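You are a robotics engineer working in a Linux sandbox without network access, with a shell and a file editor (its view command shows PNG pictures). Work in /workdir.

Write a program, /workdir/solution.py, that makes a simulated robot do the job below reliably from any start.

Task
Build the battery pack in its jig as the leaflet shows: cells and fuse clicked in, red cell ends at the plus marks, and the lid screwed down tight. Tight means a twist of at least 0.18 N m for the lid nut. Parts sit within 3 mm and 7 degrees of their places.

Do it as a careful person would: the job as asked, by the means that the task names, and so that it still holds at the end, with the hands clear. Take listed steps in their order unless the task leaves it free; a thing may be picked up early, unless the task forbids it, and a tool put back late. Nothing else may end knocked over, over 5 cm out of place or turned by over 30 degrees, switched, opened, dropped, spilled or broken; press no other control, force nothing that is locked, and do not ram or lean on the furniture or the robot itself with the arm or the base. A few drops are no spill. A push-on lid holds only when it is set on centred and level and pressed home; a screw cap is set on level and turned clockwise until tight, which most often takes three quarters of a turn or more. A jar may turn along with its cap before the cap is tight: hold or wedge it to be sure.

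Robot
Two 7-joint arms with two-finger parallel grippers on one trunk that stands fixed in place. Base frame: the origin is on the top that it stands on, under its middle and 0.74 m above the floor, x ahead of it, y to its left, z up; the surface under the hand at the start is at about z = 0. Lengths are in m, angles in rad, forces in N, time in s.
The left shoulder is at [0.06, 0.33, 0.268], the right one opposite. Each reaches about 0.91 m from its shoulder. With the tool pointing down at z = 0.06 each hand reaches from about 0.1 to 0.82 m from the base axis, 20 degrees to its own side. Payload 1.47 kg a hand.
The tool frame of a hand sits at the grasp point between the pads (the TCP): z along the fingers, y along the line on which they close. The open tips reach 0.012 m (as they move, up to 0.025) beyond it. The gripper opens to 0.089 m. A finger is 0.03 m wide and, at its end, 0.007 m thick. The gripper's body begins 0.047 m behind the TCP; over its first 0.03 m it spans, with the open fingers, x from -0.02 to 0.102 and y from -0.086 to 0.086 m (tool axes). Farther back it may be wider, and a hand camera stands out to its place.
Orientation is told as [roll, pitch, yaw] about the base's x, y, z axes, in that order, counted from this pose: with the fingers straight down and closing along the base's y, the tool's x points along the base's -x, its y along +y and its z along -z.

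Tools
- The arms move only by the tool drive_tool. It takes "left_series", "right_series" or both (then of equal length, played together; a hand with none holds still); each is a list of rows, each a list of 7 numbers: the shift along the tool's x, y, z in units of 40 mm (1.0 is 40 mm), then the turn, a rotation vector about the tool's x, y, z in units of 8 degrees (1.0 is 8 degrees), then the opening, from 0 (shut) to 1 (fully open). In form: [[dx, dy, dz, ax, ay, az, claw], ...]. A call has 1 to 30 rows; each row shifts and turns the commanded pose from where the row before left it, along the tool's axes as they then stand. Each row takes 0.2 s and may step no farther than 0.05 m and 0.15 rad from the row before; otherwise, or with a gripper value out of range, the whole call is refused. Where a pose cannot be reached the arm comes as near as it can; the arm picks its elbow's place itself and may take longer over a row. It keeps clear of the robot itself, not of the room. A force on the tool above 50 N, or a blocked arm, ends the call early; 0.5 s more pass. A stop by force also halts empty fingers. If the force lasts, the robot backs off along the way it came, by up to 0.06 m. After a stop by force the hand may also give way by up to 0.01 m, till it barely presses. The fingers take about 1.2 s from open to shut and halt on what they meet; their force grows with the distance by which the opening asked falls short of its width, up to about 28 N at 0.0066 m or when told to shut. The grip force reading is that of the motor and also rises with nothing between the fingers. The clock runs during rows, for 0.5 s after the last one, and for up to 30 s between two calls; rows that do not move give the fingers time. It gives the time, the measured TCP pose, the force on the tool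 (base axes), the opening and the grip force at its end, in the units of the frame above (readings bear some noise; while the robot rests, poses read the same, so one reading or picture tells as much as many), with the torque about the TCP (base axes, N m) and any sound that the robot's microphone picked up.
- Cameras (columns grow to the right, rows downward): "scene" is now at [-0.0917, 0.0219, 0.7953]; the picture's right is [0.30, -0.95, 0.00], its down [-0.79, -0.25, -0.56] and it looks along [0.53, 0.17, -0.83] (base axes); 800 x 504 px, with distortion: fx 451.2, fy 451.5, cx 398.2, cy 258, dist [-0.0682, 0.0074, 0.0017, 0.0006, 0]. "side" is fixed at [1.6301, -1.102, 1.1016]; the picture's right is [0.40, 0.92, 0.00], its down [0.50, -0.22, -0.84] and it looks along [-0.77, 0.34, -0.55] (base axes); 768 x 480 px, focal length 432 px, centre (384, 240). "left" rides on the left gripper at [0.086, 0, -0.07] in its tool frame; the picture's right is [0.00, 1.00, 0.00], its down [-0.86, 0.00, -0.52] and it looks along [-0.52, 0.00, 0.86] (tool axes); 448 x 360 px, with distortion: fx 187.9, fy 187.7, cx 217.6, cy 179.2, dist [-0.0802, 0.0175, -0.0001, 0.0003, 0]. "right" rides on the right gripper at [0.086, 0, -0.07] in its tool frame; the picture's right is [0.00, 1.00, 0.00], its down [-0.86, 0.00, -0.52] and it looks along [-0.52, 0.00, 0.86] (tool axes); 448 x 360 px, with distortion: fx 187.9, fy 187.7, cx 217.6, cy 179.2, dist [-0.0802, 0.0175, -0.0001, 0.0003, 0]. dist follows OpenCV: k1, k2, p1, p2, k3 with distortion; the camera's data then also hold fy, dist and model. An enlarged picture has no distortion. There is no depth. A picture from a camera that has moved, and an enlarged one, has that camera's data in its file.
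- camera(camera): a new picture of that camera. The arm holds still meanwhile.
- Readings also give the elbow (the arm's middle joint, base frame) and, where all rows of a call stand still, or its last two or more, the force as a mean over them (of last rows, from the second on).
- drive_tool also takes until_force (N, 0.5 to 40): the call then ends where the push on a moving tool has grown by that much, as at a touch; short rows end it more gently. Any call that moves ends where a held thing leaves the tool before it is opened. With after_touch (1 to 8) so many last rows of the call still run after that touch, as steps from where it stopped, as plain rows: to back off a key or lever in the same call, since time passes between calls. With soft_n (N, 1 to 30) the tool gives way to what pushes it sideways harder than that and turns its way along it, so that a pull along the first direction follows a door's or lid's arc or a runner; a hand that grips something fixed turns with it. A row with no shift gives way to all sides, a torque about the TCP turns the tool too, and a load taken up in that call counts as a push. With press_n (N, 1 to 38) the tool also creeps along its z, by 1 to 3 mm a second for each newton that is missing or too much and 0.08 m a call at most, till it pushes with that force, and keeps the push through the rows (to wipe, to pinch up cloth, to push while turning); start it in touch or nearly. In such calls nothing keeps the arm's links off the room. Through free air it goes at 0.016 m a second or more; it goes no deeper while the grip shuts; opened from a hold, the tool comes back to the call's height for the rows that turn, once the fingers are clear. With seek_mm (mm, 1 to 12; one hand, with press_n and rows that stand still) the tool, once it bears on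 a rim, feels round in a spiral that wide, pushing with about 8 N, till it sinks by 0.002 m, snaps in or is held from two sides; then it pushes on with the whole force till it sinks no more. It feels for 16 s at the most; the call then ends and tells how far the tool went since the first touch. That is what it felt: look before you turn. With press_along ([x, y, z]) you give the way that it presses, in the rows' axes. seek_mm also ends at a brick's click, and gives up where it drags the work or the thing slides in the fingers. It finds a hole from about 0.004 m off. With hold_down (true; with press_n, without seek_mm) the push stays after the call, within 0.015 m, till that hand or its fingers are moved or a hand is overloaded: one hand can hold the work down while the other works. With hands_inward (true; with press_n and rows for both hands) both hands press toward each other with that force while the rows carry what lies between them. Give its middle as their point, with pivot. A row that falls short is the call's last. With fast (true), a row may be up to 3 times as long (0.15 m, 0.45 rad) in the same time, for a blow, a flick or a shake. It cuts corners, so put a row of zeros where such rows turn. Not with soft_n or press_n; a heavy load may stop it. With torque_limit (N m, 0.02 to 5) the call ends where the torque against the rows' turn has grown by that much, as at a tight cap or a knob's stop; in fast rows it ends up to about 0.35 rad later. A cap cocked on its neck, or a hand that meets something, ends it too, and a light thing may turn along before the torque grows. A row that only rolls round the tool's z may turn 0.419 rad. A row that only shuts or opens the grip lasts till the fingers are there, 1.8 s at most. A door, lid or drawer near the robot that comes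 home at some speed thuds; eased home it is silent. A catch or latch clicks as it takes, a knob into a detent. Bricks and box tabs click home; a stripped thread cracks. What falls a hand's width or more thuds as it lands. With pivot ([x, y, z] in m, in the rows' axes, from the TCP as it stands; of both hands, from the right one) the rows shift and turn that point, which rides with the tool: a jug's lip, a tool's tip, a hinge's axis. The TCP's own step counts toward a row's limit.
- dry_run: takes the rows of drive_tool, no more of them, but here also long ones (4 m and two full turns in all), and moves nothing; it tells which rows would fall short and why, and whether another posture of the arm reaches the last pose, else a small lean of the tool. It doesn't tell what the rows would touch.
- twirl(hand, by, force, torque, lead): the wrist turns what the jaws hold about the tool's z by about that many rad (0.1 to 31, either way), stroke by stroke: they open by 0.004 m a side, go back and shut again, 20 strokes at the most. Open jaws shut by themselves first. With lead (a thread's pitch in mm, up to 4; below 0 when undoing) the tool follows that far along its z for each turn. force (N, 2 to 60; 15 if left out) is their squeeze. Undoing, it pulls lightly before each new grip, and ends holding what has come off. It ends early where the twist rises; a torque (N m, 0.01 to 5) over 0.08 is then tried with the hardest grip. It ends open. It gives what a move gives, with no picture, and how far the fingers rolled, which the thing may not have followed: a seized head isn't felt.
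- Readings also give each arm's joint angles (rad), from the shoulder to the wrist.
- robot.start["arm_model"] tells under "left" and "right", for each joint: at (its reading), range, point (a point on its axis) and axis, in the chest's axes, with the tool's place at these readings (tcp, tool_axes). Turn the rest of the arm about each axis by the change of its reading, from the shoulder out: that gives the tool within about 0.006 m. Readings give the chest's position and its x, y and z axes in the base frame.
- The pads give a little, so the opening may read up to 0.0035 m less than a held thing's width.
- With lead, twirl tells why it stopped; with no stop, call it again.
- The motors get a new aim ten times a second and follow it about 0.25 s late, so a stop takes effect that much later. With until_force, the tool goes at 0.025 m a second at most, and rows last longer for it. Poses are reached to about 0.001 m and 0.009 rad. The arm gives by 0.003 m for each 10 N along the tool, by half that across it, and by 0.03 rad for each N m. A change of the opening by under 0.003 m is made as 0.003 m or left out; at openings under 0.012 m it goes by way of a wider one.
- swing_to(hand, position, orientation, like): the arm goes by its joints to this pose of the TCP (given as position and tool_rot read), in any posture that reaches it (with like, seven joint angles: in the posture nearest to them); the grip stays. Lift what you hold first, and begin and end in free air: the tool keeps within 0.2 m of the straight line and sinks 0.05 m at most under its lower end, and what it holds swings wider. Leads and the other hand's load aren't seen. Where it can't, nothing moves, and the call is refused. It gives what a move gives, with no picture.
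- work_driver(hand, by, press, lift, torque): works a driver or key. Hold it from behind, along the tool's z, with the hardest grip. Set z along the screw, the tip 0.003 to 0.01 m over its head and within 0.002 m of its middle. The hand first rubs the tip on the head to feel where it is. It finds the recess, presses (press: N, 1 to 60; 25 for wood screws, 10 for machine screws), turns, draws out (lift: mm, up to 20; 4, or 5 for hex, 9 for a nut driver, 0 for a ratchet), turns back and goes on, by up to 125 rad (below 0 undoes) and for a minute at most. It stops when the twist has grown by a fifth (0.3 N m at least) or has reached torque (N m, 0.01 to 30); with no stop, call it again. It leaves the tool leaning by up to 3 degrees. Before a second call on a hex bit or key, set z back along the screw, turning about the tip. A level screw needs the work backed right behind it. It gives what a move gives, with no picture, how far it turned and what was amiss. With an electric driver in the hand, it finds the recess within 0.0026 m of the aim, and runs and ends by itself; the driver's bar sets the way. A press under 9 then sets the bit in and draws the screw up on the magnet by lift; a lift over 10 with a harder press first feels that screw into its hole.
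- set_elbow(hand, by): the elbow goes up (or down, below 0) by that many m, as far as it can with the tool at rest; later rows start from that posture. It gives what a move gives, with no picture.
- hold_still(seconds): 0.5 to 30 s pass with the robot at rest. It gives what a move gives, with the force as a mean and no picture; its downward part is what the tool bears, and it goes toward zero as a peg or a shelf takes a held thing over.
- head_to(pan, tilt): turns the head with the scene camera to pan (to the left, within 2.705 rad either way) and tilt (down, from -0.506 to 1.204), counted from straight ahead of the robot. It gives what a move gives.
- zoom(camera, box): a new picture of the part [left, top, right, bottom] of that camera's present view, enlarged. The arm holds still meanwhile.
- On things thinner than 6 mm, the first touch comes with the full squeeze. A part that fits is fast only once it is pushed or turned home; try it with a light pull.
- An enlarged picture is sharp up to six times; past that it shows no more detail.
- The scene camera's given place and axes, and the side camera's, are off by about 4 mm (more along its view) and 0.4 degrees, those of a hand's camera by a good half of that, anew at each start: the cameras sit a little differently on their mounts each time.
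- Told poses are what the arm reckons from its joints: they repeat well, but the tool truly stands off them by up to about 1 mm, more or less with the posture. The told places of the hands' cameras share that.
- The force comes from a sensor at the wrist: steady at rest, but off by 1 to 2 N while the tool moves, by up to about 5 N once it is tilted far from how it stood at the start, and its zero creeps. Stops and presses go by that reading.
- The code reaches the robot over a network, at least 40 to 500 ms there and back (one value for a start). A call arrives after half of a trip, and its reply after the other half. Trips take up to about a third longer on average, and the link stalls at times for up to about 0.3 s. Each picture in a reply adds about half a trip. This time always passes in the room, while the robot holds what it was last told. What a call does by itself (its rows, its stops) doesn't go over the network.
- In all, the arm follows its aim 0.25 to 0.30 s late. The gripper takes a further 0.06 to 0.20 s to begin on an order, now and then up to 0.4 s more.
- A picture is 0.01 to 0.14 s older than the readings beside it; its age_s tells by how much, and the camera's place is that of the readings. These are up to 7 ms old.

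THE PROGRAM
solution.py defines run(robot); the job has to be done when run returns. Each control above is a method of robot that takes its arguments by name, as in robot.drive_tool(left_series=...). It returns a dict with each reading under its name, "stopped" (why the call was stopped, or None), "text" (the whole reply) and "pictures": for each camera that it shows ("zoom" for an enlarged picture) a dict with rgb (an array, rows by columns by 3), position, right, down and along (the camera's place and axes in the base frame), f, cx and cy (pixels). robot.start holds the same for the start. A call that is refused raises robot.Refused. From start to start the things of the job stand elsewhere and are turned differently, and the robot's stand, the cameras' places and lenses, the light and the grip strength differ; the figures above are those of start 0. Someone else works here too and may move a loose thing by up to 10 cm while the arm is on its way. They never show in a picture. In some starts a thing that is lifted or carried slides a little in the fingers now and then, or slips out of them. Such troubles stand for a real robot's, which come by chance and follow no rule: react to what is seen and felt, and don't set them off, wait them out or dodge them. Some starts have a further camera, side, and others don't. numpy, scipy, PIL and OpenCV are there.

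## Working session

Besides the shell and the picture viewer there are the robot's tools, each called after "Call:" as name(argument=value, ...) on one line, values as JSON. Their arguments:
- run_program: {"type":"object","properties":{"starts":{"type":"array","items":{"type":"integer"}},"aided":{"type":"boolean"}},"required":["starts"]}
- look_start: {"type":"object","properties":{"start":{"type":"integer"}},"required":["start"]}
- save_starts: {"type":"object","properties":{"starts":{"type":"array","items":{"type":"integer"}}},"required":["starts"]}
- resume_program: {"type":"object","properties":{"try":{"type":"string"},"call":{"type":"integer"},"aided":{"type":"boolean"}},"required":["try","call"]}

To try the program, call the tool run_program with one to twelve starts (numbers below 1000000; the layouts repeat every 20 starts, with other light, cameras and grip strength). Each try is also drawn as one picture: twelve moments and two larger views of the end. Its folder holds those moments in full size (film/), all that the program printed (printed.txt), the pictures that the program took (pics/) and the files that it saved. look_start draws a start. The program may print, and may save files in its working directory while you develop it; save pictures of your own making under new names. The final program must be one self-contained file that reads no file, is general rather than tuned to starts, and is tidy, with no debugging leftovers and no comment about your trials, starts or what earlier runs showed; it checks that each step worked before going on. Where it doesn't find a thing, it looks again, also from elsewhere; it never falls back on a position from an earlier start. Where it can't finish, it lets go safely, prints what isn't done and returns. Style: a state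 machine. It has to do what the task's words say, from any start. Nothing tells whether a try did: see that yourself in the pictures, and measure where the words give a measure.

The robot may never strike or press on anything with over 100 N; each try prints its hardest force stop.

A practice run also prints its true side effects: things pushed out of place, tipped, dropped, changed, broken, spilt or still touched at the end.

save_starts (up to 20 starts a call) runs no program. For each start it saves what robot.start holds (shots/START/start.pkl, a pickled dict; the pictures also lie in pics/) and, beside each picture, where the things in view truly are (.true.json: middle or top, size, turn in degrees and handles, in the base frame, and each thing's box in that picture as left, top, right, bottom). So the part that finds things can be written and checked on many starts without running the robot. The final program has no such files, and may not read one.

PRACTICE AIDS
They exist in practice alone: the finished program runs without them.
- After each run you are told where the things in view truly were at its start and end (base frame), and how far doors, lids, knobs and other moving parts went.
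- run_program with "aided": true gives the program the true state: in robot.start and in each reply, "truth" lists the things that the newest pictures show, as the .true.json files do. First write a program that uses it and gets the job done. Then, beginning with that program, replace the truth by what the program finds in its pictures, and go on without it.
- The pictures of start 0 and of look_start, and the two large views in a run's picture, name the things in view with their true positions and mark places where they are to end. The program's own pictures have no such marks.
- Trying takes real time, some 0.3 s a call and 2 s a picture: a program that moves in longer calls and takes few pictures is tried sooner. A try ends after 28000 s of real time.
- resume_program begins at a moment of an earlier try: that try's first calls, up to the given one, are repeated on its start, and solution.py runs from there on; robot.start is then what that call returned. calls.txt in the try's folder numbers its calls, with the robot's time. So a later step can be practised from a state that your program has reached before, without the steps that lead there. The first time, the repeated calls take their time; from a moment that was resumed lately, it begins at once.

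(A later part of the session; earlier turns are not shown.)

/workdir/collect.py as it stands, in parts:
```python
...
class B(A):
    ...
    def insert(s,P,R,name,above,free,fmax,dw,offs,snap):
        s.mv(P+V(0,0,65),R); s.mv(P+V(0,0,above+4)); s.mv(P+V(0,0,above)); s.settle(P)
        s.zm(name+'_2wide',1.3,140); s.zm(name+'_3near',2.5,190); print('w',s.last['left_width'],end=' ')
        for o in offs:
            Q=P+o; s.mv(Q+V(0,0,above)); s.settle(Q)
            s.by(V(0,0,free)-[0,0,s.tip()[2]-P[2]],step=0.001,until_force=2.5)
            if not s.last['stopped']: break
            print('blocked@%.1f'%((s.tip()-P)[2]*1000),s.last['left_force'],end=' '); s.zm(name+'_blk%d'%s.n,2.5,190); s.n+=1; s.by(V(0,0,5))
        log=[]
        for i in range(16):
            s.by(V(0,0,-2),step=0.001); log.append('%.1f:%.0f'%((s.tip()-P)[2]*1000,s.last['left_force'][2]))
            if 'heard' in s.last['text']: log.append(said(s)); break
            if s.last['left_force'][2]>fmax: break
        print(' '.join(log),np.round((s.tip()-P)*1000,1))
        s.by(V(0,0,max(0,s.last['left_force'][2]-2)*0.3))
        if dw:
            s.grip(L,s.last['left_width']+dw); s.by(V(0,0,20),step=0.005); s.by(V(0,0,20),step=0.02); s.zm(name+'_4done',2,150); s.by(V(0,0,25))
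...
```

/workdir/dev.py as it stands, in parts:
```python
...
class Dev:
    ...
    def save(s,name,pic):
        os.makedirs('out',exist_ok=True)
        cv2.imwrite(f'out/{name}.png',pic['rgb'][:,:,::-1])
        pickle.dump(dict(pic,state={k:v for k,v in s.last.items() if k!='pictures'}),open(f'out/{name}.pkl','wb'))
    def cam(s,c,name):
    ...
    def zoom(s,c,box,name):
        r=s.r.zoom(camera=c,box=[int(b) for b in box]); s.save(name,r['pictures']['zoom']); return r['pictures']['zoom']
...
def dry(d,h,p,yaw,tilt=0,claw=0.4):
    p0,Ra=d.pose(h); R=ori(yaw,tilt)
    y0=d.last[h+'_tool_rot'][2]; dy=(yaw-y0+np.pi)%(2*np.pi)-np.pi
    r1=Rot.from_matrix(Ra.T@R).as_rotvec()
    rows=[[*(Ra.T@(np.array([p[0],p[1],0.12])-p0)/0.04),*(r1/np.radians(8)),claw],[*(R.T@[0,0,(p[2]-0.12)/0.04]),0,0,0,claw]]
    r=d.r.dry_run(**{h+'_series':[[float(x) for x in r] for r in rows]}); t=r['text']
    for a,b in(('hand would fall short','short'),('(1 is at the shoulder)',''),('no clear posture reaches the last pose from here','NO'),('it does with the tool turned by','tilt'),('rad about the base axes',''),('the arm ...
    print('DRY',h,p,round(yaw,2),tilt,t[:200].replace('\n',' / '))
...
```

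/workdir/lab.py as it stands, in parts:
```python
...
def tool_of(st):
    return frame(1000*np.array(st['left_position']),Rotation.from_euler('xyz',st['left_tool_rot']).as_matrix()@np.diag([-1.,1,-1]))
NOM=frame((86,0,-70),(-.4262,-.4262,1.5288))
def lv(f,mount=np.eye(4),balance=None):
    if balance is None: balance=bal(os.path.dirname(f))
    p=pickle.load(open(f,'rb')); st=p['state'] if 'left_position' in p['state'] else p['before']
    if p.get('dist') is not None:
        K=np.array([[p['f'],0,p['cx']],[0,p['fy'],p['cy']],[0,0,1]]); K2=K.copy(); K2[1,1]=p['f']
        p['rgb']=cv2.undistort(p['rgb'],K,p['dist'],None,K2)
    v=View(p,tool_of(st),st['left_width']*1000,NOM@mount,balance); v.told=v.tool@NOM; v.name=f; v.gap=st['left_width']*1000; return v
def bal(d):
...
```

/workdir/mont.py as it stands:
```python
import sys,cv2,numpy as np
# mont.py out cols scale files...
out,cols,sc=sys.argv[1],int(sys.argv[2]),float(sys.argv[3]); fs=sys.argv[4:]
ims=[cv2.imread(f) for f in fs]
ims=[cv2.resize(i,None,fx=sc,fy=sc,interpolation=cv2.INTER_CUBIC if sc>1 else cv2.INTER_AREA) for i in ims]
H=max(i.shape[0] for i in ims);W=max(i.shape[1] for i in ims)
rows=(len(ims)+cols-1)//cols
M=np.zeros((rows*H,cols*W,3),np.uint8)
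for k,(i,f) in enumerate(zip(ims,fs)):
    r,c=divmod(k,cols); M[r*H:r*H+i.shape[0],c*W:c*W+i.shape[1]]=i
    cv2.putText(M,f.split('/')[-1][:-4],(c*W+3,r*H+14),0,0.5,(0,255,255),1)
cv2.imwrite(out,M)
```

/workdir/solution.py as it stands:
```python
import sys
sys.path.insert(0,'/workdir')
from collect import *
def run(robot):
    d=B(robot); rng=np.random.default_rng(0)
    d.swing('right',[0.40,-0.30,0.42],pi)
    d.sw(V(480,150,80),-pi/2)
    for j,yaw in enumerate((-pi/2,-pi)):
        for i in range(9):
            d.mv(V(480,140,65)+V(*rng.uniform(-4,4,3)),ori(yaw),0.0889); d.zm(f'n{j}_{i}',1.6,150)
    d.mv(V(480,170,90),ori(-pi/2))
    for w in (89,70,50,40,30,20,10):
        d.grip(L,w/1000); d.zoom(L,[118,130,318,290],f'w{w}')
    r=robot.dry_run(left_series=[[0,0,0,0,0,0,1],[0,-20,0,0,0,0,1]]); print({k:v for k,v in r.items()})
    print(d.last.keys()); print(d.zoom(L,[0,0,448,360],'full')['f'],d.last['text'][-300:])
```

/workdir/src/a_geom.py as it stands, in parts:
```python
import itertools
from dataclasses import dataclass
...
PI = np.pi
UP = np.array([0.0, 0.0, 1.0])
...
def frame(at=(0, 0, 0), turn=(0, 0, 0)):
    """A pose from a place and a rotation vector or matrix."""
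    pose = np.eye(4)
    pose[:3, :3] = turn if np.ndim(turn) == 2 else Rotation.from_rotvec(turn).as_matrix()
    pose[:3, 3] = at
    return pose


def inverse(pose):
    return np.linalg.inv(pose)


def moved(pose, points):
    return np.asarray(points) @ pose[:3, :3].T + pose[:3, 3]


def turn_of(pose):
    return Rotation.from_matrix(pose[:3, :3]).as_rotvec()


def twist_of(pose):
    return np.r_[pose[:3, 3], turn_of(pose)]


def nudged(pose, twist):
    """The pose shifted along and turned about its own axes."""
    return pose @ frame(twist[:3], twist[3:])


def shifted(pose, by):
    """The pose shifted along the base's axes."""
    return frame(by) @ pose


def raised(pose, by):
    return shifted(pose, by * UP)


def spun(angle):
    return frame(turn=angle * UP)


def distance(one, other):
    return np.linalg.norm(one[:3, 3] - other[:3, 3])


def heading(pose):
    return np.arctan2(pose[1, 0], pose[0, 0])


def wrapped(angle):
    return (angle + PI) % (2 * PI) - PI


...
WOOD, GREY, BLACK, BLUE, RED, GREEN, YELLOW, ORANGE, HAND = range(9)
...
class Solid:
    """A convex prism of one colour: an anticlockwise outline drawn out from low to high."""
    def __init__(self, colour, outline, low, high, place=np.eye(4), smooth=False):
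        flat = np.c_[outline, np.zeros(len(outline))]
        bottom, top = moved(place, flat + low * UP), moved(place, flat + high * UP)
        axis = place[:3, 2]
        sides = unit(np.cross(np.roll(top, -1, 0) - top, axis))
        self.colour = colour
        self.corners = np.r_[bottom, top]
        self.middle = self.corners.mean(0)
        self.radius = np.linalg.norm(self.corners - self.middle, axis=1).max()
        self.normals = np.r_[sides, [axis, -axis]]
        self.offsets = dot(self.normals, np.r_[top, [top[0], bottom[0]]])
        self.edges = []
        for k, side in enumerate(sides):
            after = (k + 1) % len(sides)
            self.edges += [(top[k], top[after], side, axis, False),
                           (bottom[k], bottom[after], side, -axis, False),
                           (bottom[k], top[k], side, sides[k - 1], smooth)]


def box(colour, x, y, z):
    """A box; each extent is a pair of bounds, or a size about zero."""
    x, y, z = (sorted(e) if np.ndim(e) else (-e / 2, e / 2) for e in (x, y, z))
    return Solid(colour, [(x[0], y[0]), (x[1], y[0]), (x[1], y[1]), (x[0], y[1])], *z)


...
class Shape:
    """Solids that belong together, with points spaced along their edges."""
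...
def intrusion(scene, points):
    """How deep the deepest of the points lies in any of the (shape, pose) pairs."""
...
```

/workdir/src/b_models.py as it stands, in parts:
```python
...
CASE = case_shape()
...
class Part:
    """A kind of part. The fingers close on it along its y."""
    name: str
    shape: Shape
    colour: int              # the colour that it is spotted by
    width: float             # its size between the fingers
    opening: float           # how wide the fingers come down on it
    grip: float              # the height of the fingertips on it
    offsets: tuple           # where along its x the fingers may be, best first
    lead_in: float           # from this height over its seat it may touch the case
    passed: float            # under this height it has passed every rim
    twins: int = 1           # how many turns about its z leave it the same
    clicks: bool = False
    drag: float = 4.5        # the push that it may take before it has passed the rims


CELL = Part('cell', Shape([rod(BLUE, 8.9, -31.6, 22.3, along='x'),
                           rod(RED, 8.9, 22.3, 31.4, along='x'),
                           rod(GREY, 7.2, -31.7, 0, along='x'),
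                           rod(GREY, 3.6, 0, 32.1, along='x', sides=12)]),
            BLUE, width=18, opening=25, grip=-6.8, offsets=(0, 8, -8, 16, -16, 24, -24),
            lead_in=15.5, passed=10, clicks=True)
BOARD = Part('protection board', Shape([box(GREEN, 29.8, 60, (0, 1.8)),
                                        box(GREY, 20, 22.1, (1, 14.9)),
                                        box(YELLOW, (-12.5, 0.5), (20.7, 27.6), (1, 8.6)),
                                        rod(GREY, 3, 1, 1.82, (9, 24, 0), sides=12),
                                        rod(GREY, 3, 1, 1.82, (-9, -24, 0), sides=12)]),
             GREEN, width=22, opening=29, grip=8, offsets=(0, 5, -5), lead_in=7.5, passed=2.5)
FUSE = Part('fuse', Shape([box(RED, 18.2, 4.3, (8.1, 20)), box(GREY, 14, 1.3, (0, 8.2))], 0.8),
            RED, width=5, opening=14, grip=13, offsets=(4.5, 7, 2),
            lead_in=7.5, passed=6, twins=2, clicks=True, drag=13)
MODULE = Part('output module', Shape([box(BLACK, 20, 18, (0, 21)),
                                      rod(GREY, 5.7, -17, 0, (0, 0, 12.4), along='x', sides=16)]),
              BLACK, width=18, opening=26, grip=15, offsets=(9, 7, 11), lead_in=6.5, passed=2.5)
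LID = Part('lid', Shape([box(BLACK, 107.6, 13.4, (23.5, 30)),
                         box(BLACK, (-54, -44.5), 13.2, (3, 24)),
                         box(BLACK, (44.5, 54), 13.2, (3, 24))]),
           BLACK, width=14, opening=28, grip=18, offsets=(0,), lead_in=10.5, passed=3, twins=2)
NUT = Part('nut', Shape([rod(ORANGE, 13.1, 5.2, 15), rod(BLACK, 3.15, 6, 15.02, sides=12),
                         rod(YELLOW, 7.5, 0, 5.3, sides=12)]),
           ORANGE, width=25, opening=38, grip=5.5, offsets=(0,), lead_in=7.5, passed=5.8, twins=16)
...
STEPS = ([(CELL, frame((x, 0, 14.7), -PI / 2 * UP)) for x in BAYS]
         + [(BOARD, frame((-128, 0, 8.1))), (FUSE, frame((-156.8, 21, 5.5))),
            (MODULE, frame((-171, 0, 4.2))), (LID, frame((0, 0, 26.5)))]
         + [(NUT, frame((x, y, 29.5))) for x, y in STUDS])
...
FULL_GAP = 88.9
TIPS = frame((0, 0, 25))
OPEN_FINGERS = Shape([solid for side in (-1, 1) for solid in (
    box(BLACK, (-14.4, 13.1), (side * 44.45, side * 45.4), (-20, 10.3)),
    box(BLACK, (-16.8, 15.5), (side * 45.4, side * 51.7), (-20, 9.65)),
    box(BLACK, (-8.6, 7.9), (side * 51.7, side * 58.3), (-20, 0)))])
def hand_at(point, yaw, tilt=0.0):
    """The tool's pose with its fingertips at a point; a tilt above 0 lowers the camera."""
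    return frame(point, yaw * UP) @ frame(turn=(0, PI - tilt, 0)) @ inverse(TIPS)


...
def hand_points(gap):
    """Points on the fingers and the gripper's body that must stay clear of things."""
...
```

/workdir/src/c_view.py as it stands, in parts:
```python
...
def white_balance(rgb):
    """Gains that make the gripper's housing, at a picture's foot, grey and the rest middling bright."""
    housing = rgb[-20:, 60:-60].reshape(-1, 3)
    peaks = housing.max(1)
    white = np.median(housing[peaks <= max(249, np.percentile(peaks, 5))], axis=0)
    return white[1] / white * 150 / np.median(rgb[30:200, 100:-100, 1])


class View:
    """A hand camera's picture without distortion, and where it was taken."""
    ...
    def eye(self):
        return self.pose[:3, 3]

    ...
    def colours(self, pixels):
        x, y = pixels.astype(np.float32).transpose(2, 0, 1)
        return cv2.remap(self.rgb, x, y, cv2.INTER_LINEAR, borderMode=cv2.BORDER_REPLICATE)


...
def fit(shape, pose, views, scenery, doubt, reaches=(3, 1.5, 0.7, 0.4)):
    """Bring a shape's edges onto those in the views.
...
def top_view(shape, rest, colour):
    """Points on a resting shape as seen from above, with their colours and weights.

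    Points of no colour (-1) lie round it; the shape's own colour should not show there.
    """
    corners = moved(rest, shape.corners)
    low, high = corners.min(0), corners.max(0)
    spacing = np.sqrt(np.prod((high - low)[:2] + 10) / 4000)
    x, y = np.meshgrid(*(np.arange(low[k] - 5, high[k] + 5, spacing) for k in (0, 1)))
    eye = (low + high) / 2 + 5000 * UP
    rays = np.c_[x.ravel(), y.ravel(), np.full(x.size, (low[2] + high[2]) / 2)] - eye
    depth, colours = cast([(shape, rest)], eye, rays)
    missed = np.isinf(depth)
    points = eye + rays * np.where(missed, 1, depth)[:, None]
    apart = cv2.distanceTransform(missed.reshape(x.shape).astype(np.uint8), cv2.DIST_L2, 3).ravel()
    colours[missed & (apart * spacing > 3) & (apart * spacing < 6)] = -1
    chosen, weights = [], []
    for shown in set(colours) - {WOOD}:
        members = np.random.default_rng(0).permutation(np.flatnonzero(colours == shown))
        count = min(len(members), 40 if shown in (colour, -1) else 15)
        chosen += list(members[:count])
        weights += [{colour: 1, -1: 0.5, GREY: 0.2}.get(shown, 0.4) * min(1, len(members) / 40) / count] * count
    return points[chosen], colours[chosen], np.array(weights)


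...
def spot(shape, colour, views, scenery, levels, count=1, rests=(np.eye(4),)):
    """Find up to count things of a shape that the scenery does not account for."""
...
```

```bash
cd /workdir && python3 - <<'EOF'
s=open('src/c_view.py').read()
s=s.replace('''        weights += [{colour: 1, -1: 0.5, GREY: 0.2}.get(shown, 0.4) * min(1, len(members) / 40) / count] * count
''','''        weight = min({colour: 1, -1: 0.5, GREY: 0.2}.get(shown, 0.4), 2 * len(members) / (colours == colour).sum())
        weights += [weight / count] * count
''')
open('src/c_view.py','w').write(s)
EOF
cat > src/d_arm.py <<'EOF'


# ------------------------------------------------------------------ the arm

SHOULDER = np.array([60.0, 330.0])
FINGERS_DOWN = np.diag([-1.0, 1.0, -1.0])


class Setback(Exception):
    """Something did not go as planned; the robot has to take a fresh look."""


def bearing(tool):
    x, y = tool[:2, 3] - SHOULDER
    return np.arctan2(y, x)


def wrist_roll(tool):
    """About what the last joint reads at a pose; 0 is the middle of its range."""
    return wrapped(np.arctan2(tool[1, 1], tool[0, 1]) + PI / 2 - bearing(tool))


def path_between(start, goal, step):
    """Poses on the straight way to a goal, turning the way that the wrist can."""
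    yaw = wrist_roll(goal) - wrist_roll(start) + bearing(goal) - bearing(start)
    lean = turn_of(inverse(spun(yaw) @ start) @ goal)
    count = int(np.ceil(max(distance(start, goal) / step, (abs(yaw) + np.linalg.norm(lean)) / 0.12, 0.5)))
    return [frame(start[:3, 3] + (goal - start)[:3, 3] * share,
                  (spun(yaw * share) @ start @ frame(turn=lean * share))[:3, :3])
            for share in np.arange(1, count + 1) / count]


class Arm:
    """The left arm with its gripper and camera."""

    def __init__(self, robot):
        self.robot = robot
        self.read(robot.start)
        self.opening = FULL_GAP
        self.held = None
        self.mount = self.balance = None

    def read(self, reply):
        turn = Rotation.from_euler('xyz', reply['left_tool_rot']).as_matrix() @ FINGERS_DOWN
        self.pose = frame(1000 * np.array(reply['left_position']), turn)
        self.gap = 1000 * reply['left_width']
        self.push = reply['left_force'][2]
        self.joints = reply['left_joint angles']
        self.stopped = reply['stopped'] or ''
        self.snapped = 'snap' in reply['text']

    def rows(self, poses):
        steps = (twist_of(inverse(a) @ b) for a, b in zip([self.pose] + poses, poses))
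        return [[*map(float, step / np.repeat((40, np.radians(8)), 3)), float(self.opening / FULL_GAP)]
                for step in steps]

    def drive(self, rows, **options):
        for first in range(0, len(rows), 30):
            self.read(self.robot.drive_tool(left_series=rows[first:first + 30], **options))
            if self.held and (self.gap < self.held.width - 3 or 'left the tool' in self.stopped):
                name, self.held = self.held.name, None
                raise Setback(f'the {name} slipped out of the fingers')
            if self.stopped:
                return

    def go(self, goal, step=35):
        """Move through free air and come to rest."""
        path = path_between(self.pose, goal, step)
        self.drive(self.rows(path + path[-1:] * (len(path) > 2)))
        if self.stopped or distance(self.pose, goal) > 15:
            raise Setback(f'the hand did not get where it should: {self.stopped}')

    def feel(self, goal, step, force):
        """Move until the hand gets there or meets something."""
        self.drive(self.rows(path_between(self.pose, goal, step)), until_force=force)

    def settle(self, goal, lever):
        """Work off the servos' errors, for points up to lever mm from the fingers."""
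        for _ in range(8):
            error = twist_of(inverse(self.pose @ TIPS) @ goal @ TIPS)
            across = np.linalg.norm((goal @ TIPS - self.pose @ TIPS)[:2, 3])
            if across < 0.25 and abs(goal[2, 3] - self.pose[2, 3]) < 1 and abs(error[5]) * lever < 0.3:
                return
            self.go(nudged(self.pose @ TIPS, 0.65 * error) @ inverse(TIPS))

    def grip(self, opening):
        self.opening = min(opening, FULL_GAP)
        self.drive(self.rows([self.pose]))

    def let_go(self):
        """Ease the push and open the fingers just enough."""
        self.held = None
        self.grip(self.gap + 3.5)

    def reaches(self, *poses):
        reply = self.robot.dry_run(left_series=self.rows(list(poses)))
        note('  dry', reply.get('left hand would fall short'))
        return not any('fall short' in key and 'no' not in str(value)[:4] for key, value in reply.items())

    def swing(self, goal, hand='left'):
        """Go to a pose high over the table, with the elbow up and the wrist unwound."""
        side = 1 if hand == 'left' else -1
        like = [-bearing(goal) if side > 0 else 0, 0.2, 0, 1.2, 0, 1.0, side * wrist_roll(goal)]
        rot = Rotation.from_matrix(goal[:3, :3] @ FINGERS_DOWN).as_euler('xyz')
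        self.read(self.robot.swing_to(hand=hand, position=(goal[:3, 3] / 1000).tolist(),
                                      orientation=rot.tolist(), like=[float(q) for q in like]))

    def meet_camera(self):
        """Learn where the camera is said to sit, what it sees and how it shows colours."""
        self.lens = self.robot.camera(camera='left')['pictures']['left']
        axes = np.array([self.lens[axis] for axis in ('right', 'down', 'along')]).T
        told = frame(1000 * np.array(self.lens['position']), Rotation.from_matrix(axes).as_matrix())
        self.mount = inverse(self.pose) @ told
        self.balance = white_balance(self.lens['rgb'])

    def look(self, points):
        """An enlarged view that takes in these points, as far as the camera does."""
        seen = moved(inverse(self.pose @ self.mount), points)
        pixels = (self.lens['cx'], self.lens['cy']) + self.lens['f'] * seen[:, :2] / np.maximum(seen[:, 2:], 1)
        whole = np.array(self.lens['rgb'].shape[1::-1])
        low, high = np.clip((pixels.min(0), pixels.max(0)), 0, whole)
        half = whole / 2 * max(((high - low) / whole).max(), 0.2)
        middle = np.clip((low + high) / 2, half, whole - half)
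        reply = self.robot.zoom(camera='left', box=np.r_[middle - half, middle + half].round().astype(int).tolist())
        return View(reply['pictures']['zoom'], self.pose, self.gap, self.mount, self.balance)

    def calibrate(self, views):
        """Find where the camera truly sits from how the wide open fingers show in these views."""
        from_tool = [copy.copy(view) for view in views]
        for view in from_tool:
            view.pose, view.hand = self.mount, []
        fingers, share = fit(OPEN_FINGERS, np.eye(4), from_tool, [], (4, 4, 4, 1e-4, 1e-4, 1e-4),
                             (6, 4, 2, 1, 0.5))
        note('  fingers', fingers[:3, 3].round(2), round(share, 2))
        if share < 0.4:
            raise Setback('the fingers were not clear to see')
        self.mount = inverse(fingers) @ self.mount
        for view in views:
            view.pose = view.tool @ self.mount
EOF
sed -i 's/^import itertools$/import copy\nimport itertools/' src/a_geom.py
cat > src/e_job.py <<'EOF'


# ------------------------------------------------------------------ the job

PATIENCE = 7             # setbacks that one step may meet
NUT_TORQUE = 0.3         # N m
# Rows of places to look from: the fingertips' y and z, and the hand's yaw and tilt.
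LOOKOUTS = [(155, 210, -PI / 2, -0.3), (190, 170, -PI / 2, -0.2), (110, 310, -PI / 2, -0.4),
            (130, 330, -PI / 2, 0.1)]
# Where to try when a part meets a rim, along its own x and y.
FEELERS = {CELL: [(0, 0), (0, 0), (1, 0), (-1, 0), (2, 0), (-2, 0)]}
ROUND_FEELERS = [(0, 0), (0, 0), (0.8, 0), (-0.8, 0), (0, 0.7), (0, -0.7), (1.6, 0), (-1.6, 0)]


def around(pose, radius):
    return pose[:3, 3] + radius * np.r_[np.eye(3), -np.eye(3)]


class Job:
    """A state machine: each state is a method that acts, checks and returns the next state."""

    def __init__(self, robot):
        self.robot, self.arm = robot, Arm(robot)
        self.done = 0            # how many of the steps are done
        self.setbacks = 0        # how many the present step has met
        self.case = None         # the case's pose
        self.loose = []          # (part, pose) of those that lie about
        self.source = None       # where the present part lies or lay
        self.hold = None         # its pose in the tool's frame
        self.home = None         # the tool's pose when that part is in its seat
        self.tries = 0           # how often it has met a rim since it was picked up

    def run(self):
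        state = self.prepare
        while state:
            try:
                state = state()
            except (Setback, self.robot.Refused) as setback:
                print(f'step {self.done + 1}: {setback}')
                self.setbacks += 1
                state = self.recover if self.setbacks <= PATIENCE else self.give_up

    # What is known.

    @property
    def part(self):
        return STEPS[self.done][0]

    @property
    def seat(self):
        return self.case @ STEPS[self.done][1]

    def pack(self):
        return [(part.shape, self.case @ seat) for part, seat in STEPS[:self.done]]

    def scenery(self):
        return [(CASE, self.case)] + self.pack() + [(part.shape, pose) for part, pose in self.loose]

    def over(self, tool):
        """The pose over this one at which the hand and its load clear everything."""
        top = max(moved(pose, shape.corners)[:, 2].max() for shape, pose in self.scenery())
        points = hand_points(self.arm.opening)
        if self.arm.held:
            points = np.r_[points, moved(self.hold, self.arm.held.underside)]
        return raised(tool, top + 9 - moved(tool, points)[:, 2].min())

    def rise(self):
        clear = self.over(self.arm.pose)
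        if clear[2, 3] > self.arm.pose[2, 3] + 3:
            self.arm.go(clear, 12)

    def check_case(self, view, others):
        """Measure the case afresh: the jig is loose, and the arm errs differently in each place."""
        case, share = fit(CASE, self.case, [view], self.pack() + others, (2, 2, 2, 1e-4, 1e-4, 0.004), (4, 2, 1, 0.5))
        note(f'  case {(twist_of(inverse(self.case) @ case) * (1, 1, 1, 1e3, 1e3, 1e3)).round(1)[[0, 1, 2, 5]]} share {share:.2f}')
        if share < 0.25:
            raise Setback('the case is not where it was')
        self.case = case

    def plan_grip(self):
        """The best tool pose for taking the part that also suits its seat."""
        part, options = self.part, []
        for twin, yaw, tilt, rank in itertools.product(
                range(part.twins), (PI, 0), (0, 0.17, -0.17, -0.33, -0.5, -0.65), range(len(part.offsets))):
            grip = hand_at((part.offsets[rank], 0, part.grip + 13 * abs(np.sin(tilt))), yaw, tilt)
            source = self.source @ spun(2 * PI * twin / part.twins)
            take, put = source @ grip, self.seat @ grip
            radius = np.linalg.norm(source[:2, 3] - SHOULDER)
            lean = take[:2, 2] @ (np.cos(bearing(take)), np.sin(bearing(take)))
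            wanted = np.interp(radius, (130, 180, 640, 735, 850), (-0.2, 0, 0, 0.22, 0.65))
            cost = (wrist_roll(take) ** 2 + wrist_roll(put) ** 2) / 8 + 8 * abs(lean - wanted) + abs(tilt) + rank
            options.append((cost, len(options), source, grip))
        scenery = self.scenery()
        floor = min(self.case[2, 3], moved(self.source, part.underside)[:, 2].min())
        for _, _, source, grip in sorted(options)[:60]:
            take, put = source @ grip, self.seat @ grip
            if intrusion(scenery, moved(put, hand_points(part.width + 2))) > 0.5:
                continue
            for opening in (part.opening, part.width + 3.5):
                points = moved(take, hand_points(opening))
                if points[:, 2].min() > floor - 0.5 and intrusion(scenery, points) < 0:
                    if self.arm.reaches(self.over(take), take, self.over(put), put):
                        self.source, self.arm.opening = source, opening
                        return grip
                    break
        raise Setback(f'there is no room to take the {part.name}')

    # The states.

    def prepare(self):
        self.arm.swing(hand_at((400, -300, 395), PI), 'right')
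        return self.survey

    def survey(self):
        """Find the case and every part that is still to go in."""
        arm, views = self.arm, []
        y, z, yaw, tilt = LOOKOUTS[max(0, self.setbacks - 1) % len(LOOKOUTS)]
        arm.opening = FULL_GAP
        for x in (700, 590, 480, 370, 260, 170):
            lookout = hand_at((x, y, z), yaw, tilt)
            if not views:
                arm.swing(lookout)
                arm.grip(FULL_GAP)
                if arm.mount is None:
                    arm.meet_camera()
            else:
                arm.go(lookout)
            views.append(arm.look(moved(arm.pose, [(0, 75, 0), (0, -75, 0), (100, 0, 15), (-25, 0, 5)])))
        if self.case is None:
            arm.calibrate(views)
        pack = Shape(CASE.solids + [solid.placed(seat) for part, seat in STEPS[:self.done]
                                    for solid in part.shape.solids], 3)
        cases = spot(pack, RED, views, [], np.arange(-4, 20, 4))
        if not cases:
            raise Setback('the case is not in sight')
        self.case, self.loose = frame(cases[0][:3, 3], heading(cases[0]) * UP), []
        wanted = [part for part, _ in STEPS[self.done:]]
        for part in (CELL, BOARD, NUT, LID, MODULE, FUSE):
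            if part in wanted:
                self.loose += [(part, pose) for pose in self.search(part, views, wanted.count(part))]
        return self.approach

    def search(self, part, views, count):
        poses = spot(part.shape, part.colour, views, self.scenery(), self.case[2, 3] + np.arange(-8, 33, 4), count)
        if part is CELL:
            poses = [frame(pose[:3, 3], heading(pose) * UP) @ frame(turn=(0, -np.arcsin(pose[2, 0]), 0))
                     for pose in poses]
        return poses

    def approach(self):
        """Go to the part that lies nearest to the next seat and look at it from two sides."""
        arm, part = self.arm, self.part
        known = [k for k, (kind, _) in enumerate(self.loose) if kind is part]
        if not known:
            raise Setback(f'no {part.name} is in sight')
        expected = self.source = self.loose.pop(min(known, key=lambda k: distance(self.loose[k][1], self.seat)))[1]
        hover = self.over(self.source @ self.plan_grip())
        toward = np.sign(hover[:3, 1] @ (self.case[:3, 3] + (0, 80, 0) - hover[:3, 3]))
        views = []
        for station in (hover @ frame((0, 55 * toward, 0)), hover):
            arm.go(self.over(station))
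            views.append(arm.look(around(expected, part.size + 25)))
        found = self.search(part, views, 1)
        if not found:
            raise Setback(f'the {part.name} is not where it was')
        self.source = found[0]
        if distance(self.source, expected) > 12:
            self.loose.append((part, self.source))
            return self.approach
        return self.pick

    def pick(self):
        arm, part = self.arm, self.part
        grip = self.plan_grip()
        take = self.source @ grip
        arm.go(self.over(take))
        arm.feel(raised(take, 18), 5, 6)
        if not arm.stopped:
            arm.settle(raised(take, 18), 10)
            arm.feel(take, 3, 5)
        if arm.pose[2, 3] > take[2, 3] + 3.5:
            raise Setback(f'the fingers met something over the {part.name}')
        arm.grip(0)
        if abs(arm.gap - part.width) > 2.5:
            raise Setback(f'the fingers did not close on the {part.name}')
        x, _, z = (inverse(arm.pose) @ self.source)[:3, 3]
        self.hold = frame((x, 0, z), inverse(grip)[:3, :3])
        note(f'  picked {(inverse(take) @ arm.pose)[:3, 3].round(1)} gap {arm.gap:.1f} q {np.round(arm.joints, 1)}')
        arm.held, self.tries = part, 0
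        arm.go(raised(arm.pose, 14), 4)
        self.rise()
        return self.carry

    def carry(self):
        home = self.seat @ inverse(self.hold)
        self.arm.go(self.over(home), 28)
        self.arm.feel(raised(home, self.part.lead_in + 5), 5, 7)
        return self.align

    def align(self):
        """Measure the held part and the case in one picture, and bring the part over its seat."""
        arm, part = self.arm, self.part
        held = arm.pose @ self.hold
        view = arm.look(np.r_[around(self.seat, 60), moved(held, part.shape.corners)])
        pose, share = fit(part.shape, held, [view], self.scenery(), (1.5, 0.2, 0.5, 0.003, 0.008, 0.003), (3, 1.5, 0.7, 0.5))
        note(f'  held {(twist_of(inverse(held) @ pose) * (1, 1, 1, 1e3, 1e3, 1e3)).round(1)[[0, 1, 2, 4, 5]]} share {share:.2f}')
        if share < 0.4:
            pose, share = fit(part.shape, held, [view], self.scenery(), (6, 0.3, 4, 0.003, 0.15, 0.003), (8, 5, 3, 1.5, 0.7, 0.5))
            note(f'  slid {(twist_of(inverse(held) @ pose) * (1, 1, 1, 1e3, 1e3, 1e3)).round(1)[[0, 1, 2, 4, 5]]} share {share:.2f}')
        if part is not FUSE:
            if share < 0.4:
                raise Setback(f'the {part.name} sits badly in the fingers')
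            self.hold = inverse(arm.pose) @ pose
        self.check_case(view, [(part.shape, arm.pose @ self.hold)])
        x, y = FEELERS.get(part, ROUND_FEELERS)[self.tries]
        self.home = self.seat @ frame((x, y, 0)) @ inverse(self.hold)
        arm.settle(raised(self.home, part.lead_in + 2.5), part.size if part is not LID else 180)
        return self.insert

    def insert(self):
        """Lower the part into its seat and press it home."""
        arm, part = self.arm, self.part
        idle, log = arm.push, []
        aim = (self.home @ TIPS)[:3, 3]
        arm.feel(frame(arm.pose[:3, 3] - (arm.pose[2, 3] - self.home[2, 3] - max(part.passed, 9 * part.clicks)) * UP,
                       arm.pose[:3, :3]), 1.2, 4.5)
        for _ in range(30):
            off, push = (arm.pose @ TIPS)[:3, 3] - aim, arm.push - idle
            log.append(f'{off[2]:.1f}:{push:.0f}')
            if off[2] > part.passed and push > part.drag:
                break
            if arm.snapped or (push > 3 and not part.clicks and off[2] <= part.passed):
                note('  in', ' '.join(log), off[:2].round(1), arm.snapped)
                arm.go(raised(arm.pose, 0.3 * max(0, push - 2)))
                return self.release
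            if push > 42 or off[2] < -4:
                break
            arm.go(shifted(arm.pose, -1.8 * UP - 0.4 * off * (1, 1, 0) * (push < 2)), 1)
        note('  blocked', ' '.join(log), off[:2].round(1))
        arm.go(raised(arm.pose, 0.3 * max(0, push) + part.lead_in + 4 - off[2]), 2.5)
        self.tries += 1
        if self.tries == len(FEELERS.get(part, ROUND_FEELERS)):
            raise Setback(f'the {part.name} does not go in')
        return self.align

    def release(self):
        arm = self.arm
        arm.let_go()
        arm.go(raised(arm.pose, 28), 5)
        return self.tighten if self.part is NUT else self.verify

    def standing(self, height):
        """How far over its seat the part stands, if it shows at about that height."""
        part, seat = self.part, self.seat
        view = self.arm.look(around(seat, 60))
        self.check_case(view, [(part.shape, raised(seat, height))])
        pose, share = fit(part.shape, raised(self.seat, height), [view], self.scenery(),
                          (1, 1, 2, 0.01, 0.01, 0.02), (3, 1.5, 0.7, 0.5))
        off = (inverse(self.seat) @ pose)[:3, 3]
        note(f'  stands {off.round(1)} share {share:.2f}')
        if share < 0.3 or np.linalg.norm(off[:2]) > 2.5:
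            raise Setback(f'the {part.name} is not in its seat')
        return off[2]

    def tighten(self):
        """Turn the nut down with the hand upright over it."""
        arm = self.arm
        self.standing(4)
        grip = self.seat @ hand_at((0, 0, NUT.grip + 4), PI)
        arm.opening = NUT.opening
        arm.go(raised(grip, 26))
        arm.settle(raised(grip, 14), 0)
        arm.feel(grip, 3, 5)
        for _ in range(4):
            reply = self.robot.twirl(hand='left', by=31.0, force=20, torque=NUT_TORQUE, lead=1.0)
            arm.read(reply)
            note('  twirl', reply['text'].split('rolled')[-1].replace('\n', ' ')[:90], (arm.pose - grip)[:3, 3].round(1))
            if arm.stopped:
                break
        tight = 'torque asked' in arm.stopped
        arm.go(raised(arm.pose, 25), 6)
        arm.go(raised(arm.pose, 75))
        arm.swing(raised(grip, 100))
        arm.go(raised(grip, 26))
        if not tight:
            raise Setback('the nut did not get tight')
        return self.verify

    def verify(self):
        if abs(self.standing(0)) > 2.5:
            raise Setback(f'the {self.part.name} is not down in its seat')
        note(f'step {self.done + 1} {self.part.name} done')
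        self.done, self.setbacks = self.done + 1, 0
        self.rise()
        return self.approach if self.done < len(STEPS) else self.finish

    def withdraw(self):
        """Put down what the hand holds where it was taken, and lift the hand clear."""
        arm = self.arm
        if arm.held:
            self.rise()
            back = self.source @ inverse(self.hold)
            arm.go(self.over(back), 28)
            arm.feel(raised(back, 12), 5, 5)
            if not arm.stopped:
                arm.settle(raised(back, 12), 10)
                arm.feel(raised(back, -1), 1.5, 4)
        if arm.gap < 35:
            arm.let_go()
        if arm.pose[2, 3] < 140:
            arm.go(raised(arm.pose, 25), 6)
            arm.go(raised(arm.pose, 165 - arm.pose[2, 3]))

    def recover(self):
        self.withdraw()
        return self.survey

    def finish(self):
        self.withdraw()
        print('The pack is built.')

    def give_up(self):
        try:
            self.withdraw()
        except (Setback, self.robot.Refused) as setback:
            print(setback)
        print('Not done:', ', '.join(part.name for part, _ in STEPS[self.done:]))


def run(robot):
    Job(robot).run()
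EOF
python3 - <<'EOF'
s=open('/workdir/src/b_models.py').read()
s=s.replace('''    drag: float = 4.5        # the push that it may take before it has passed the rims
''','''    drag: float = 4.5        # the push that it may take before it has passed the rims

    @property
    def size(self):
        """How far it reaches from its upright axis."""
        return np.linalg.norm(self.shape.corners[:, :2], axis=1).max()

    @property
    def underside(self):
        """Points among which its lowest is; those of the lid's clear plate are not in its shape."""
        return np.r_[self.shape.corners, LID_PLATE.corners] if self is LID else self.shape.corners
''').replace("NUT = Part(","LID_PLATE = box(GREY, 372, 92, (0, 3))\nNUT = Part(")
open('/workdir/src/b_models.py','w').write(s)
s=open('/workdir/src/a_geom.py').read()
s=s.replace('''        self.colour = colour
        self.corners =''','''        self.colour, self.drawing = colour, (outline, low, high, place, smooth)
        self.corners =''').replace('''

def box(colour''','''
    def placed(self, pose):
        outline, low, high, place, smooth = self.drawing
        return Solid(self.colour, outline, low, high, pose @ place, smooth)


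def box(colour''')
open('/workdir/src/a_geom.py','w').write(s)
EOF
cat > hook.py <<'EOF'


# ---- development hook
import os, pickle, time, traceback
_log = []
def note(*a):
    if not os.path.exists('log.txt'): open('log.txt', 'w')
    with open('log.txt', 'a') as f: print(*a, file=f)
_look = Arm.look
_n = [0]
_job = [None]
def _saved_look(self, points):
    v = _look(self, points)
    os.makedirs('out', exist_ok=True)
    j = _job[0]
    name = f'out/{_n[0]:03d}_s{j.done + 1}_{j.state_name}'; _n[0] += 1
    pickle.dump(dict(rgb=np.round(v.rgb / self.balance).astype(np.uint8), f=v.focal, cx=v.centre[0], cy=v.centre[1], tool=v.tool, gap=self.gap,
                     mount=self.mount, balance=self.balance, case=j.case, done=j.done, hold=j.hold, source=j.source, loose=[(p.name, q) for p, q in j.loose]), open(name + '.pkl', 'wb'))
    cv2.imwrite(name + '.jpg', np.clip(v.rgb, 0, 255)[:, :, ::-1].astype(np.uint8), [1, 92])
    return v
Arm.look = _saved_look
for _name in [k for k in STATES if hasattr(Job, k)]:
    def _wrap(f, name):
        def g(self):
            _job[0] = self; self.state_name = name
            if name in ('survey', 'approach', 'recover'): note(f'[{name} step {self.done + 1} t={_clock[0]:.0f} call {_calls[0]}]')
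            if self.done >= STOP_AT or (name == STOP_STATE): print('dev stop'); return None
            try: return f(self)
            except Exception as e:
                note('  !!', name, repr(e)[:200], f'call {_calls[0]}', self.arm.pose[:3, 3].round(0)); raise
        return g
    setattr(Job, _name, _wrap(getattr(Job, _name), _name))
_clock = [0]; _calls = [0]
class _Counted:
    def __init__(s, r): s._r = r
    def __getattr__(s, k):
        v = getattr(s._r, k)
        if k in ('start', 'Refused'): return v
        def g(**kw):
            _calls[0] += 1; out = v(**kw); _clock[0] = out.get('clock', _clock[0])
            h = [x for x in out['text'].split('\n') if x.startswith('heard') and x != 'heard: snap']
            if h: note('  ', h)
            return out
        return g
def run(robot):
    job = Job(_Counted(robot)); _job[0] = job
    if BEFORE: BEFORE(job)
    job.run()
    if AFTER: AFTER(job)
    print('clock', _clock[0], 'calls', _calls[0], 'pictures', _n[0])
EOF
cat > build.py <<'EOF'
import glob,sys
src=''.join(open(f).read() for f in sorted(glob.glob('/workdir/src/*.py')))
opt=dict(STOP_AT=99,STOP_STATE=None,BEFORE=None,AFTER=None); extra=''
for a in sys.argv[1:]:
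    if a.endswith('.py'): extra+='\n'+open(a).read()
    else: k,v=a.split('='); opt[k]=eval(v)
src+='\nSTATES="prepare survey approach pick carry align insert release tighten verify recover finish give_up right set_down loosen".split()\n'+''.join(f'{k}={v!r}\n' for k,v in opt.items())+open('/workdir/hook.py').read()+extra
open('/workdir/solution.py','w').write(src); compile(src,'s','exec'); print(len(src.split('\n')),'lines')
EOF
python3 build.py STOP_AT=1 && python3 -c "import solution"
```

```text
1103 lines
```

Call:
run_program(starts=[7])

```text
start 7: the program ran to its end; ended at 93 s after 50 calls; force stops 0; side effects: none; picture: runs/018_start7/film.png
truly, at the start (base frame, m): protection board middle [0.232, 0.105, 0.023], turned 180.0 degrees; output module middle [0.213, 0.185, 0.019], turned -180.0 degrees; battery case lid middle [0.487, 0.3, 0.031], turned -180.0 degrees; pack cell middle [0.747, 0.334, 0.017], turned -90.0 degrees; pack cell middle [0.747, 0.297, 0.017], turned 90.0 degrees; pack cell middle [0.747, 0.26, 0.017], turned 90.0 degrees; pack cell middle [0.747, 0.223, 0.017], turned -90.0 degrees; pack cell middle [0.747, 0.186, 0.017], turned 90.0 degrees; pack cell middle [0.747, 0.149, 0.017], turned -90.0 degrees; pack cell middle [0.747, 0.112, 0.017], turned -90.0 degrees; pack cell middle [0.747, 0.075, 0.017], turned 90.0 degrees; pack fuse middle [0.167, 0.105, 0.02], turned -180.0 degrees; lid nut middle [0.242, 0.33, 0.016], turned -180.0 degrees; lid nut middle [0.18, 0.33, 0.016], turned -180.0 degrees; lid nut middle [0.242, 0.265, 0.016], turned -180.0 degrees; lid nut middle [0.18, 0.265, 0.016], turned -180.0 degrees
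truly, at the end (base frame, m): protection board middle [0.232, 0.105, 0.023], turned 180.0 degrees; output module middle [0.214, 0.185, 0.019], turned -180.0 degrees; battery case lid middle [0.487, 0.3, 0.031], turned -180.0 degrees; pack cell middle [0.747, 0.334, 0.017], turned -90.0 degrees; pack cell middle [0.747, 0.297, 0.017], turned 90.0 degrees; pack cell middle [0.747, 0.26, 0.017], turned 90.0 degrees; pack cell middle [0.747, 0.223, 0.017], turned -90.0 degrees; pack cell middle [0.747, 0.186, 0.017], turned 90.0 degrees; pack cell middle [0.615, 0.15, 0.024], turned -180.0 degrees; pack cell middle [0.747, 0.112, 0.017], turned -90.0 degrees; pack cell middle [0.747, 0.075, 0.017], turned 90.0 degrees; pack fuse middle [0.167, 0.105, 0.02], turned -180.0 degrees; lid nut middle [0.242, 0.33, 0.016], turned -180.0 degrees; lid nut middle [0.18, 0.33, 0.016], turned -180.0 degrees; lid nut middle [0.242, 0.265, 0.016], turned -180.0 degrees; lid nut middle [0.18, 0.265, 0.016], turned -180.0 degrees
dev stop
clock 93.2 calls 50 pictures 10
```

```bash
cd /workdir && cat runs/018_start7/log.txt; ls runs/018_start7/out | head -30; python3 mont.py tmp/m.png 5 0.85 runs/018_start7/out/*.jpg; grep -n -i "dry" runs/018_start7/calls.txt | head -3 | cut -c1-400
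```

```text
[survey step 1 t=3 call 1]
  fingers [ 2.75  1.45 -1.56] 0.97
  spot 4 score 0.81 share 0.61 at [477.  150.4   7.9] [-0.  0.  0.]
  spot 3 score 0.92 share 0.72 at [747.4 149.7  13.9] [-0. -0.  0.]
  spot 3 score 0.90 share 0.68 at [747.5 224.3  14. ] [ 0. -0.  0.]
  spot 3 score 0.89 share 0.68 at [747.2 112.6  14.3] [0. 0. 0.]
  spot 3 score 0.83 share 0.67 at [747.4  75.9  15.1] [  -0.   -0. -180.]
  spot 3 score 0.82 share 0.68 at [747.5 298.6  14.9] [ -0.   0. 180.]
  spot 3 score 0.79 share 0.68 at [747.6 261.5  14.6] [   0.    0. -180.]
  spot 3 score 0.74 share 0.72 at [747.6 186.9  14.5] [  -0.    0. -180.]
  spot 3 score 0.73 share 0.69 at [747.2 335.9  14.8] [ 0. -0.  0.]
  spot 5 score 0.17 share 0.58 at [232.2 105.5  14.3] [ -0.  -0. 180.]
  spot 7 score 0.73 share 0.65 at [180.  265.4   7.6] [ 0. -0. 89.]
  spot 7 score 0.71 share 0.67 at [179.9 330.4   7.6] [  0.  -0. -12.]
  spot 7 score 0.70 share 0.64 at [242.  265.5   7.6] [   0.    0. -125.]
  spot 7 score 0.35 share 0.64 at [241.9 330.5   7.7] [  0.  -0. -71.]
  spot 2 score 0.79 share 0.67 at [486.8 300.4  14. ] [ 0. -0. -0.]
  spot 2 score 0.89 share 0.49 at [588.3 -35.6  26.1] [  4. -12.  76.]
  spot 4 score 0.93 share 0.65 at [169.8 104.2   8.9] [  15.   -7. -176.]
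[approach step 1 t=20 call 15]
  dry None
  spot 3 score 0.91 share 0.74 at [746.8 149.1  16.2] [ 0. -0.  0.]
  dry None
  picked [-0.2 -0.5 -0. ] gap 18.4 q [ 0.3  0.9 -0.1  1.3  0.   0.8  0.3]
  held [-0.3  0.1 -0.2 -0.3  2.6] share 0.85
  case [-0.8 -0.4 -0.5  1.1] share 0.65
  in 9.3:0 7.9:0 6.8:4 6.5:5 6.1:6 5.1:8 1.4:5 [ 0.6 -0.5] True
  case [ 0.2 -0.2 -0.3 -0.5] share 0.64
  stands [-0.2  0.2  0.1] share 0.71
step 1 cell done
[approach step 2 t=93 call 50]
000_s1_survey.jpg
000_s1_survey.pkl
001_s1_survey.jpg
001_s1_survey.pkl
002_s1_survey.jpg
002_s1_survey.pkl
003_s1_survey.jpg
003_s1_survey.pkl
004_s1_survey.jpg
004_s1_survey.pkl
005_s1_survey.jpg
005_s1_survey.pkl
006_s1_approach.jpg
006_s1_approach.pkl
007_s1_approach.jpg
007_s1_approach.pkl
008_s1_align.jpg
008_s1_align.pkl
009_s1_verify.jpg
009_s1_verify.pkl
16:16 49.9 s dry_run
21:21 56.6 s dry_run
```

View /workdir/tmp/m.png

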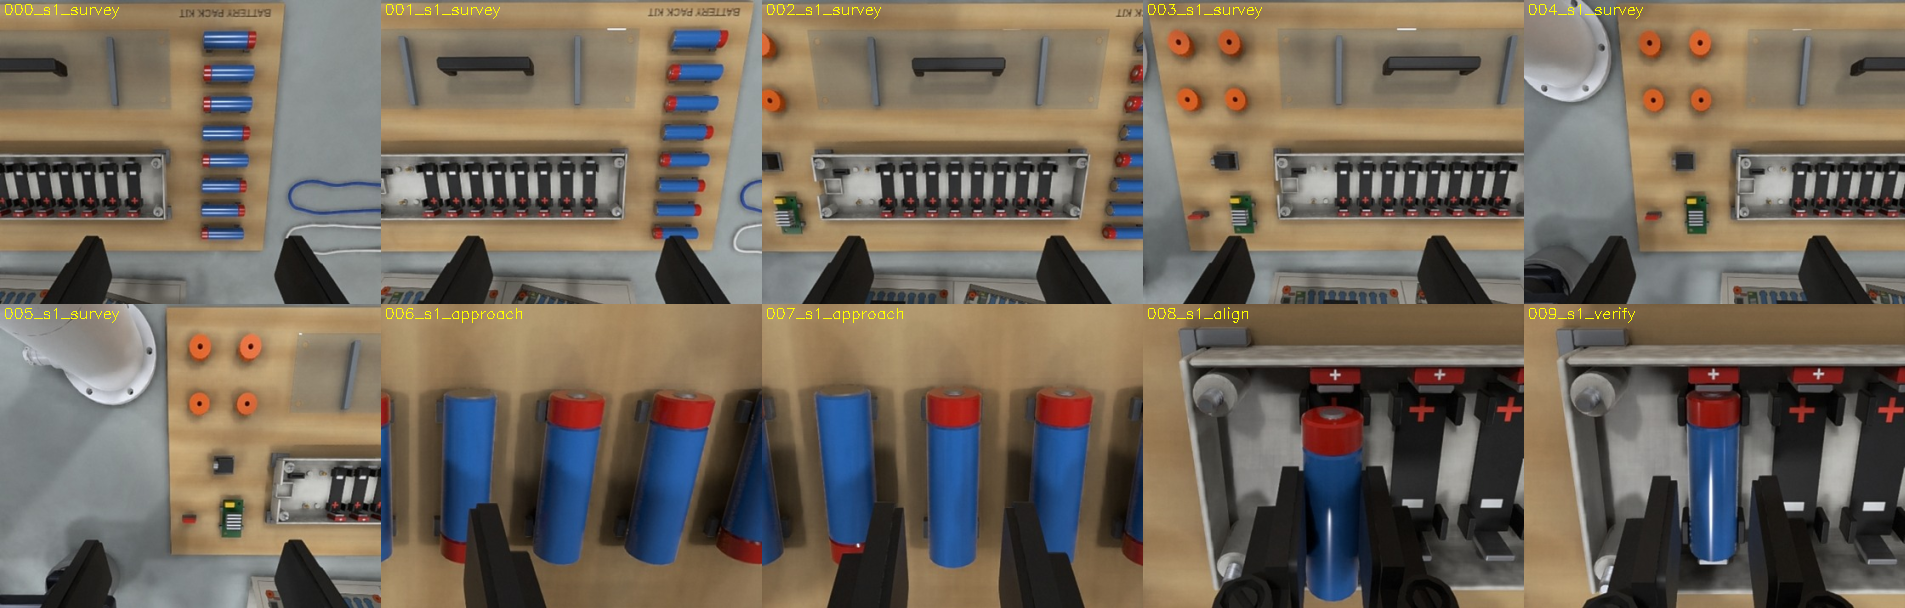

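```bash
cd /workdir && python3 build.py "STOP_STATE='approach'"
```

```text
1103 lines
```

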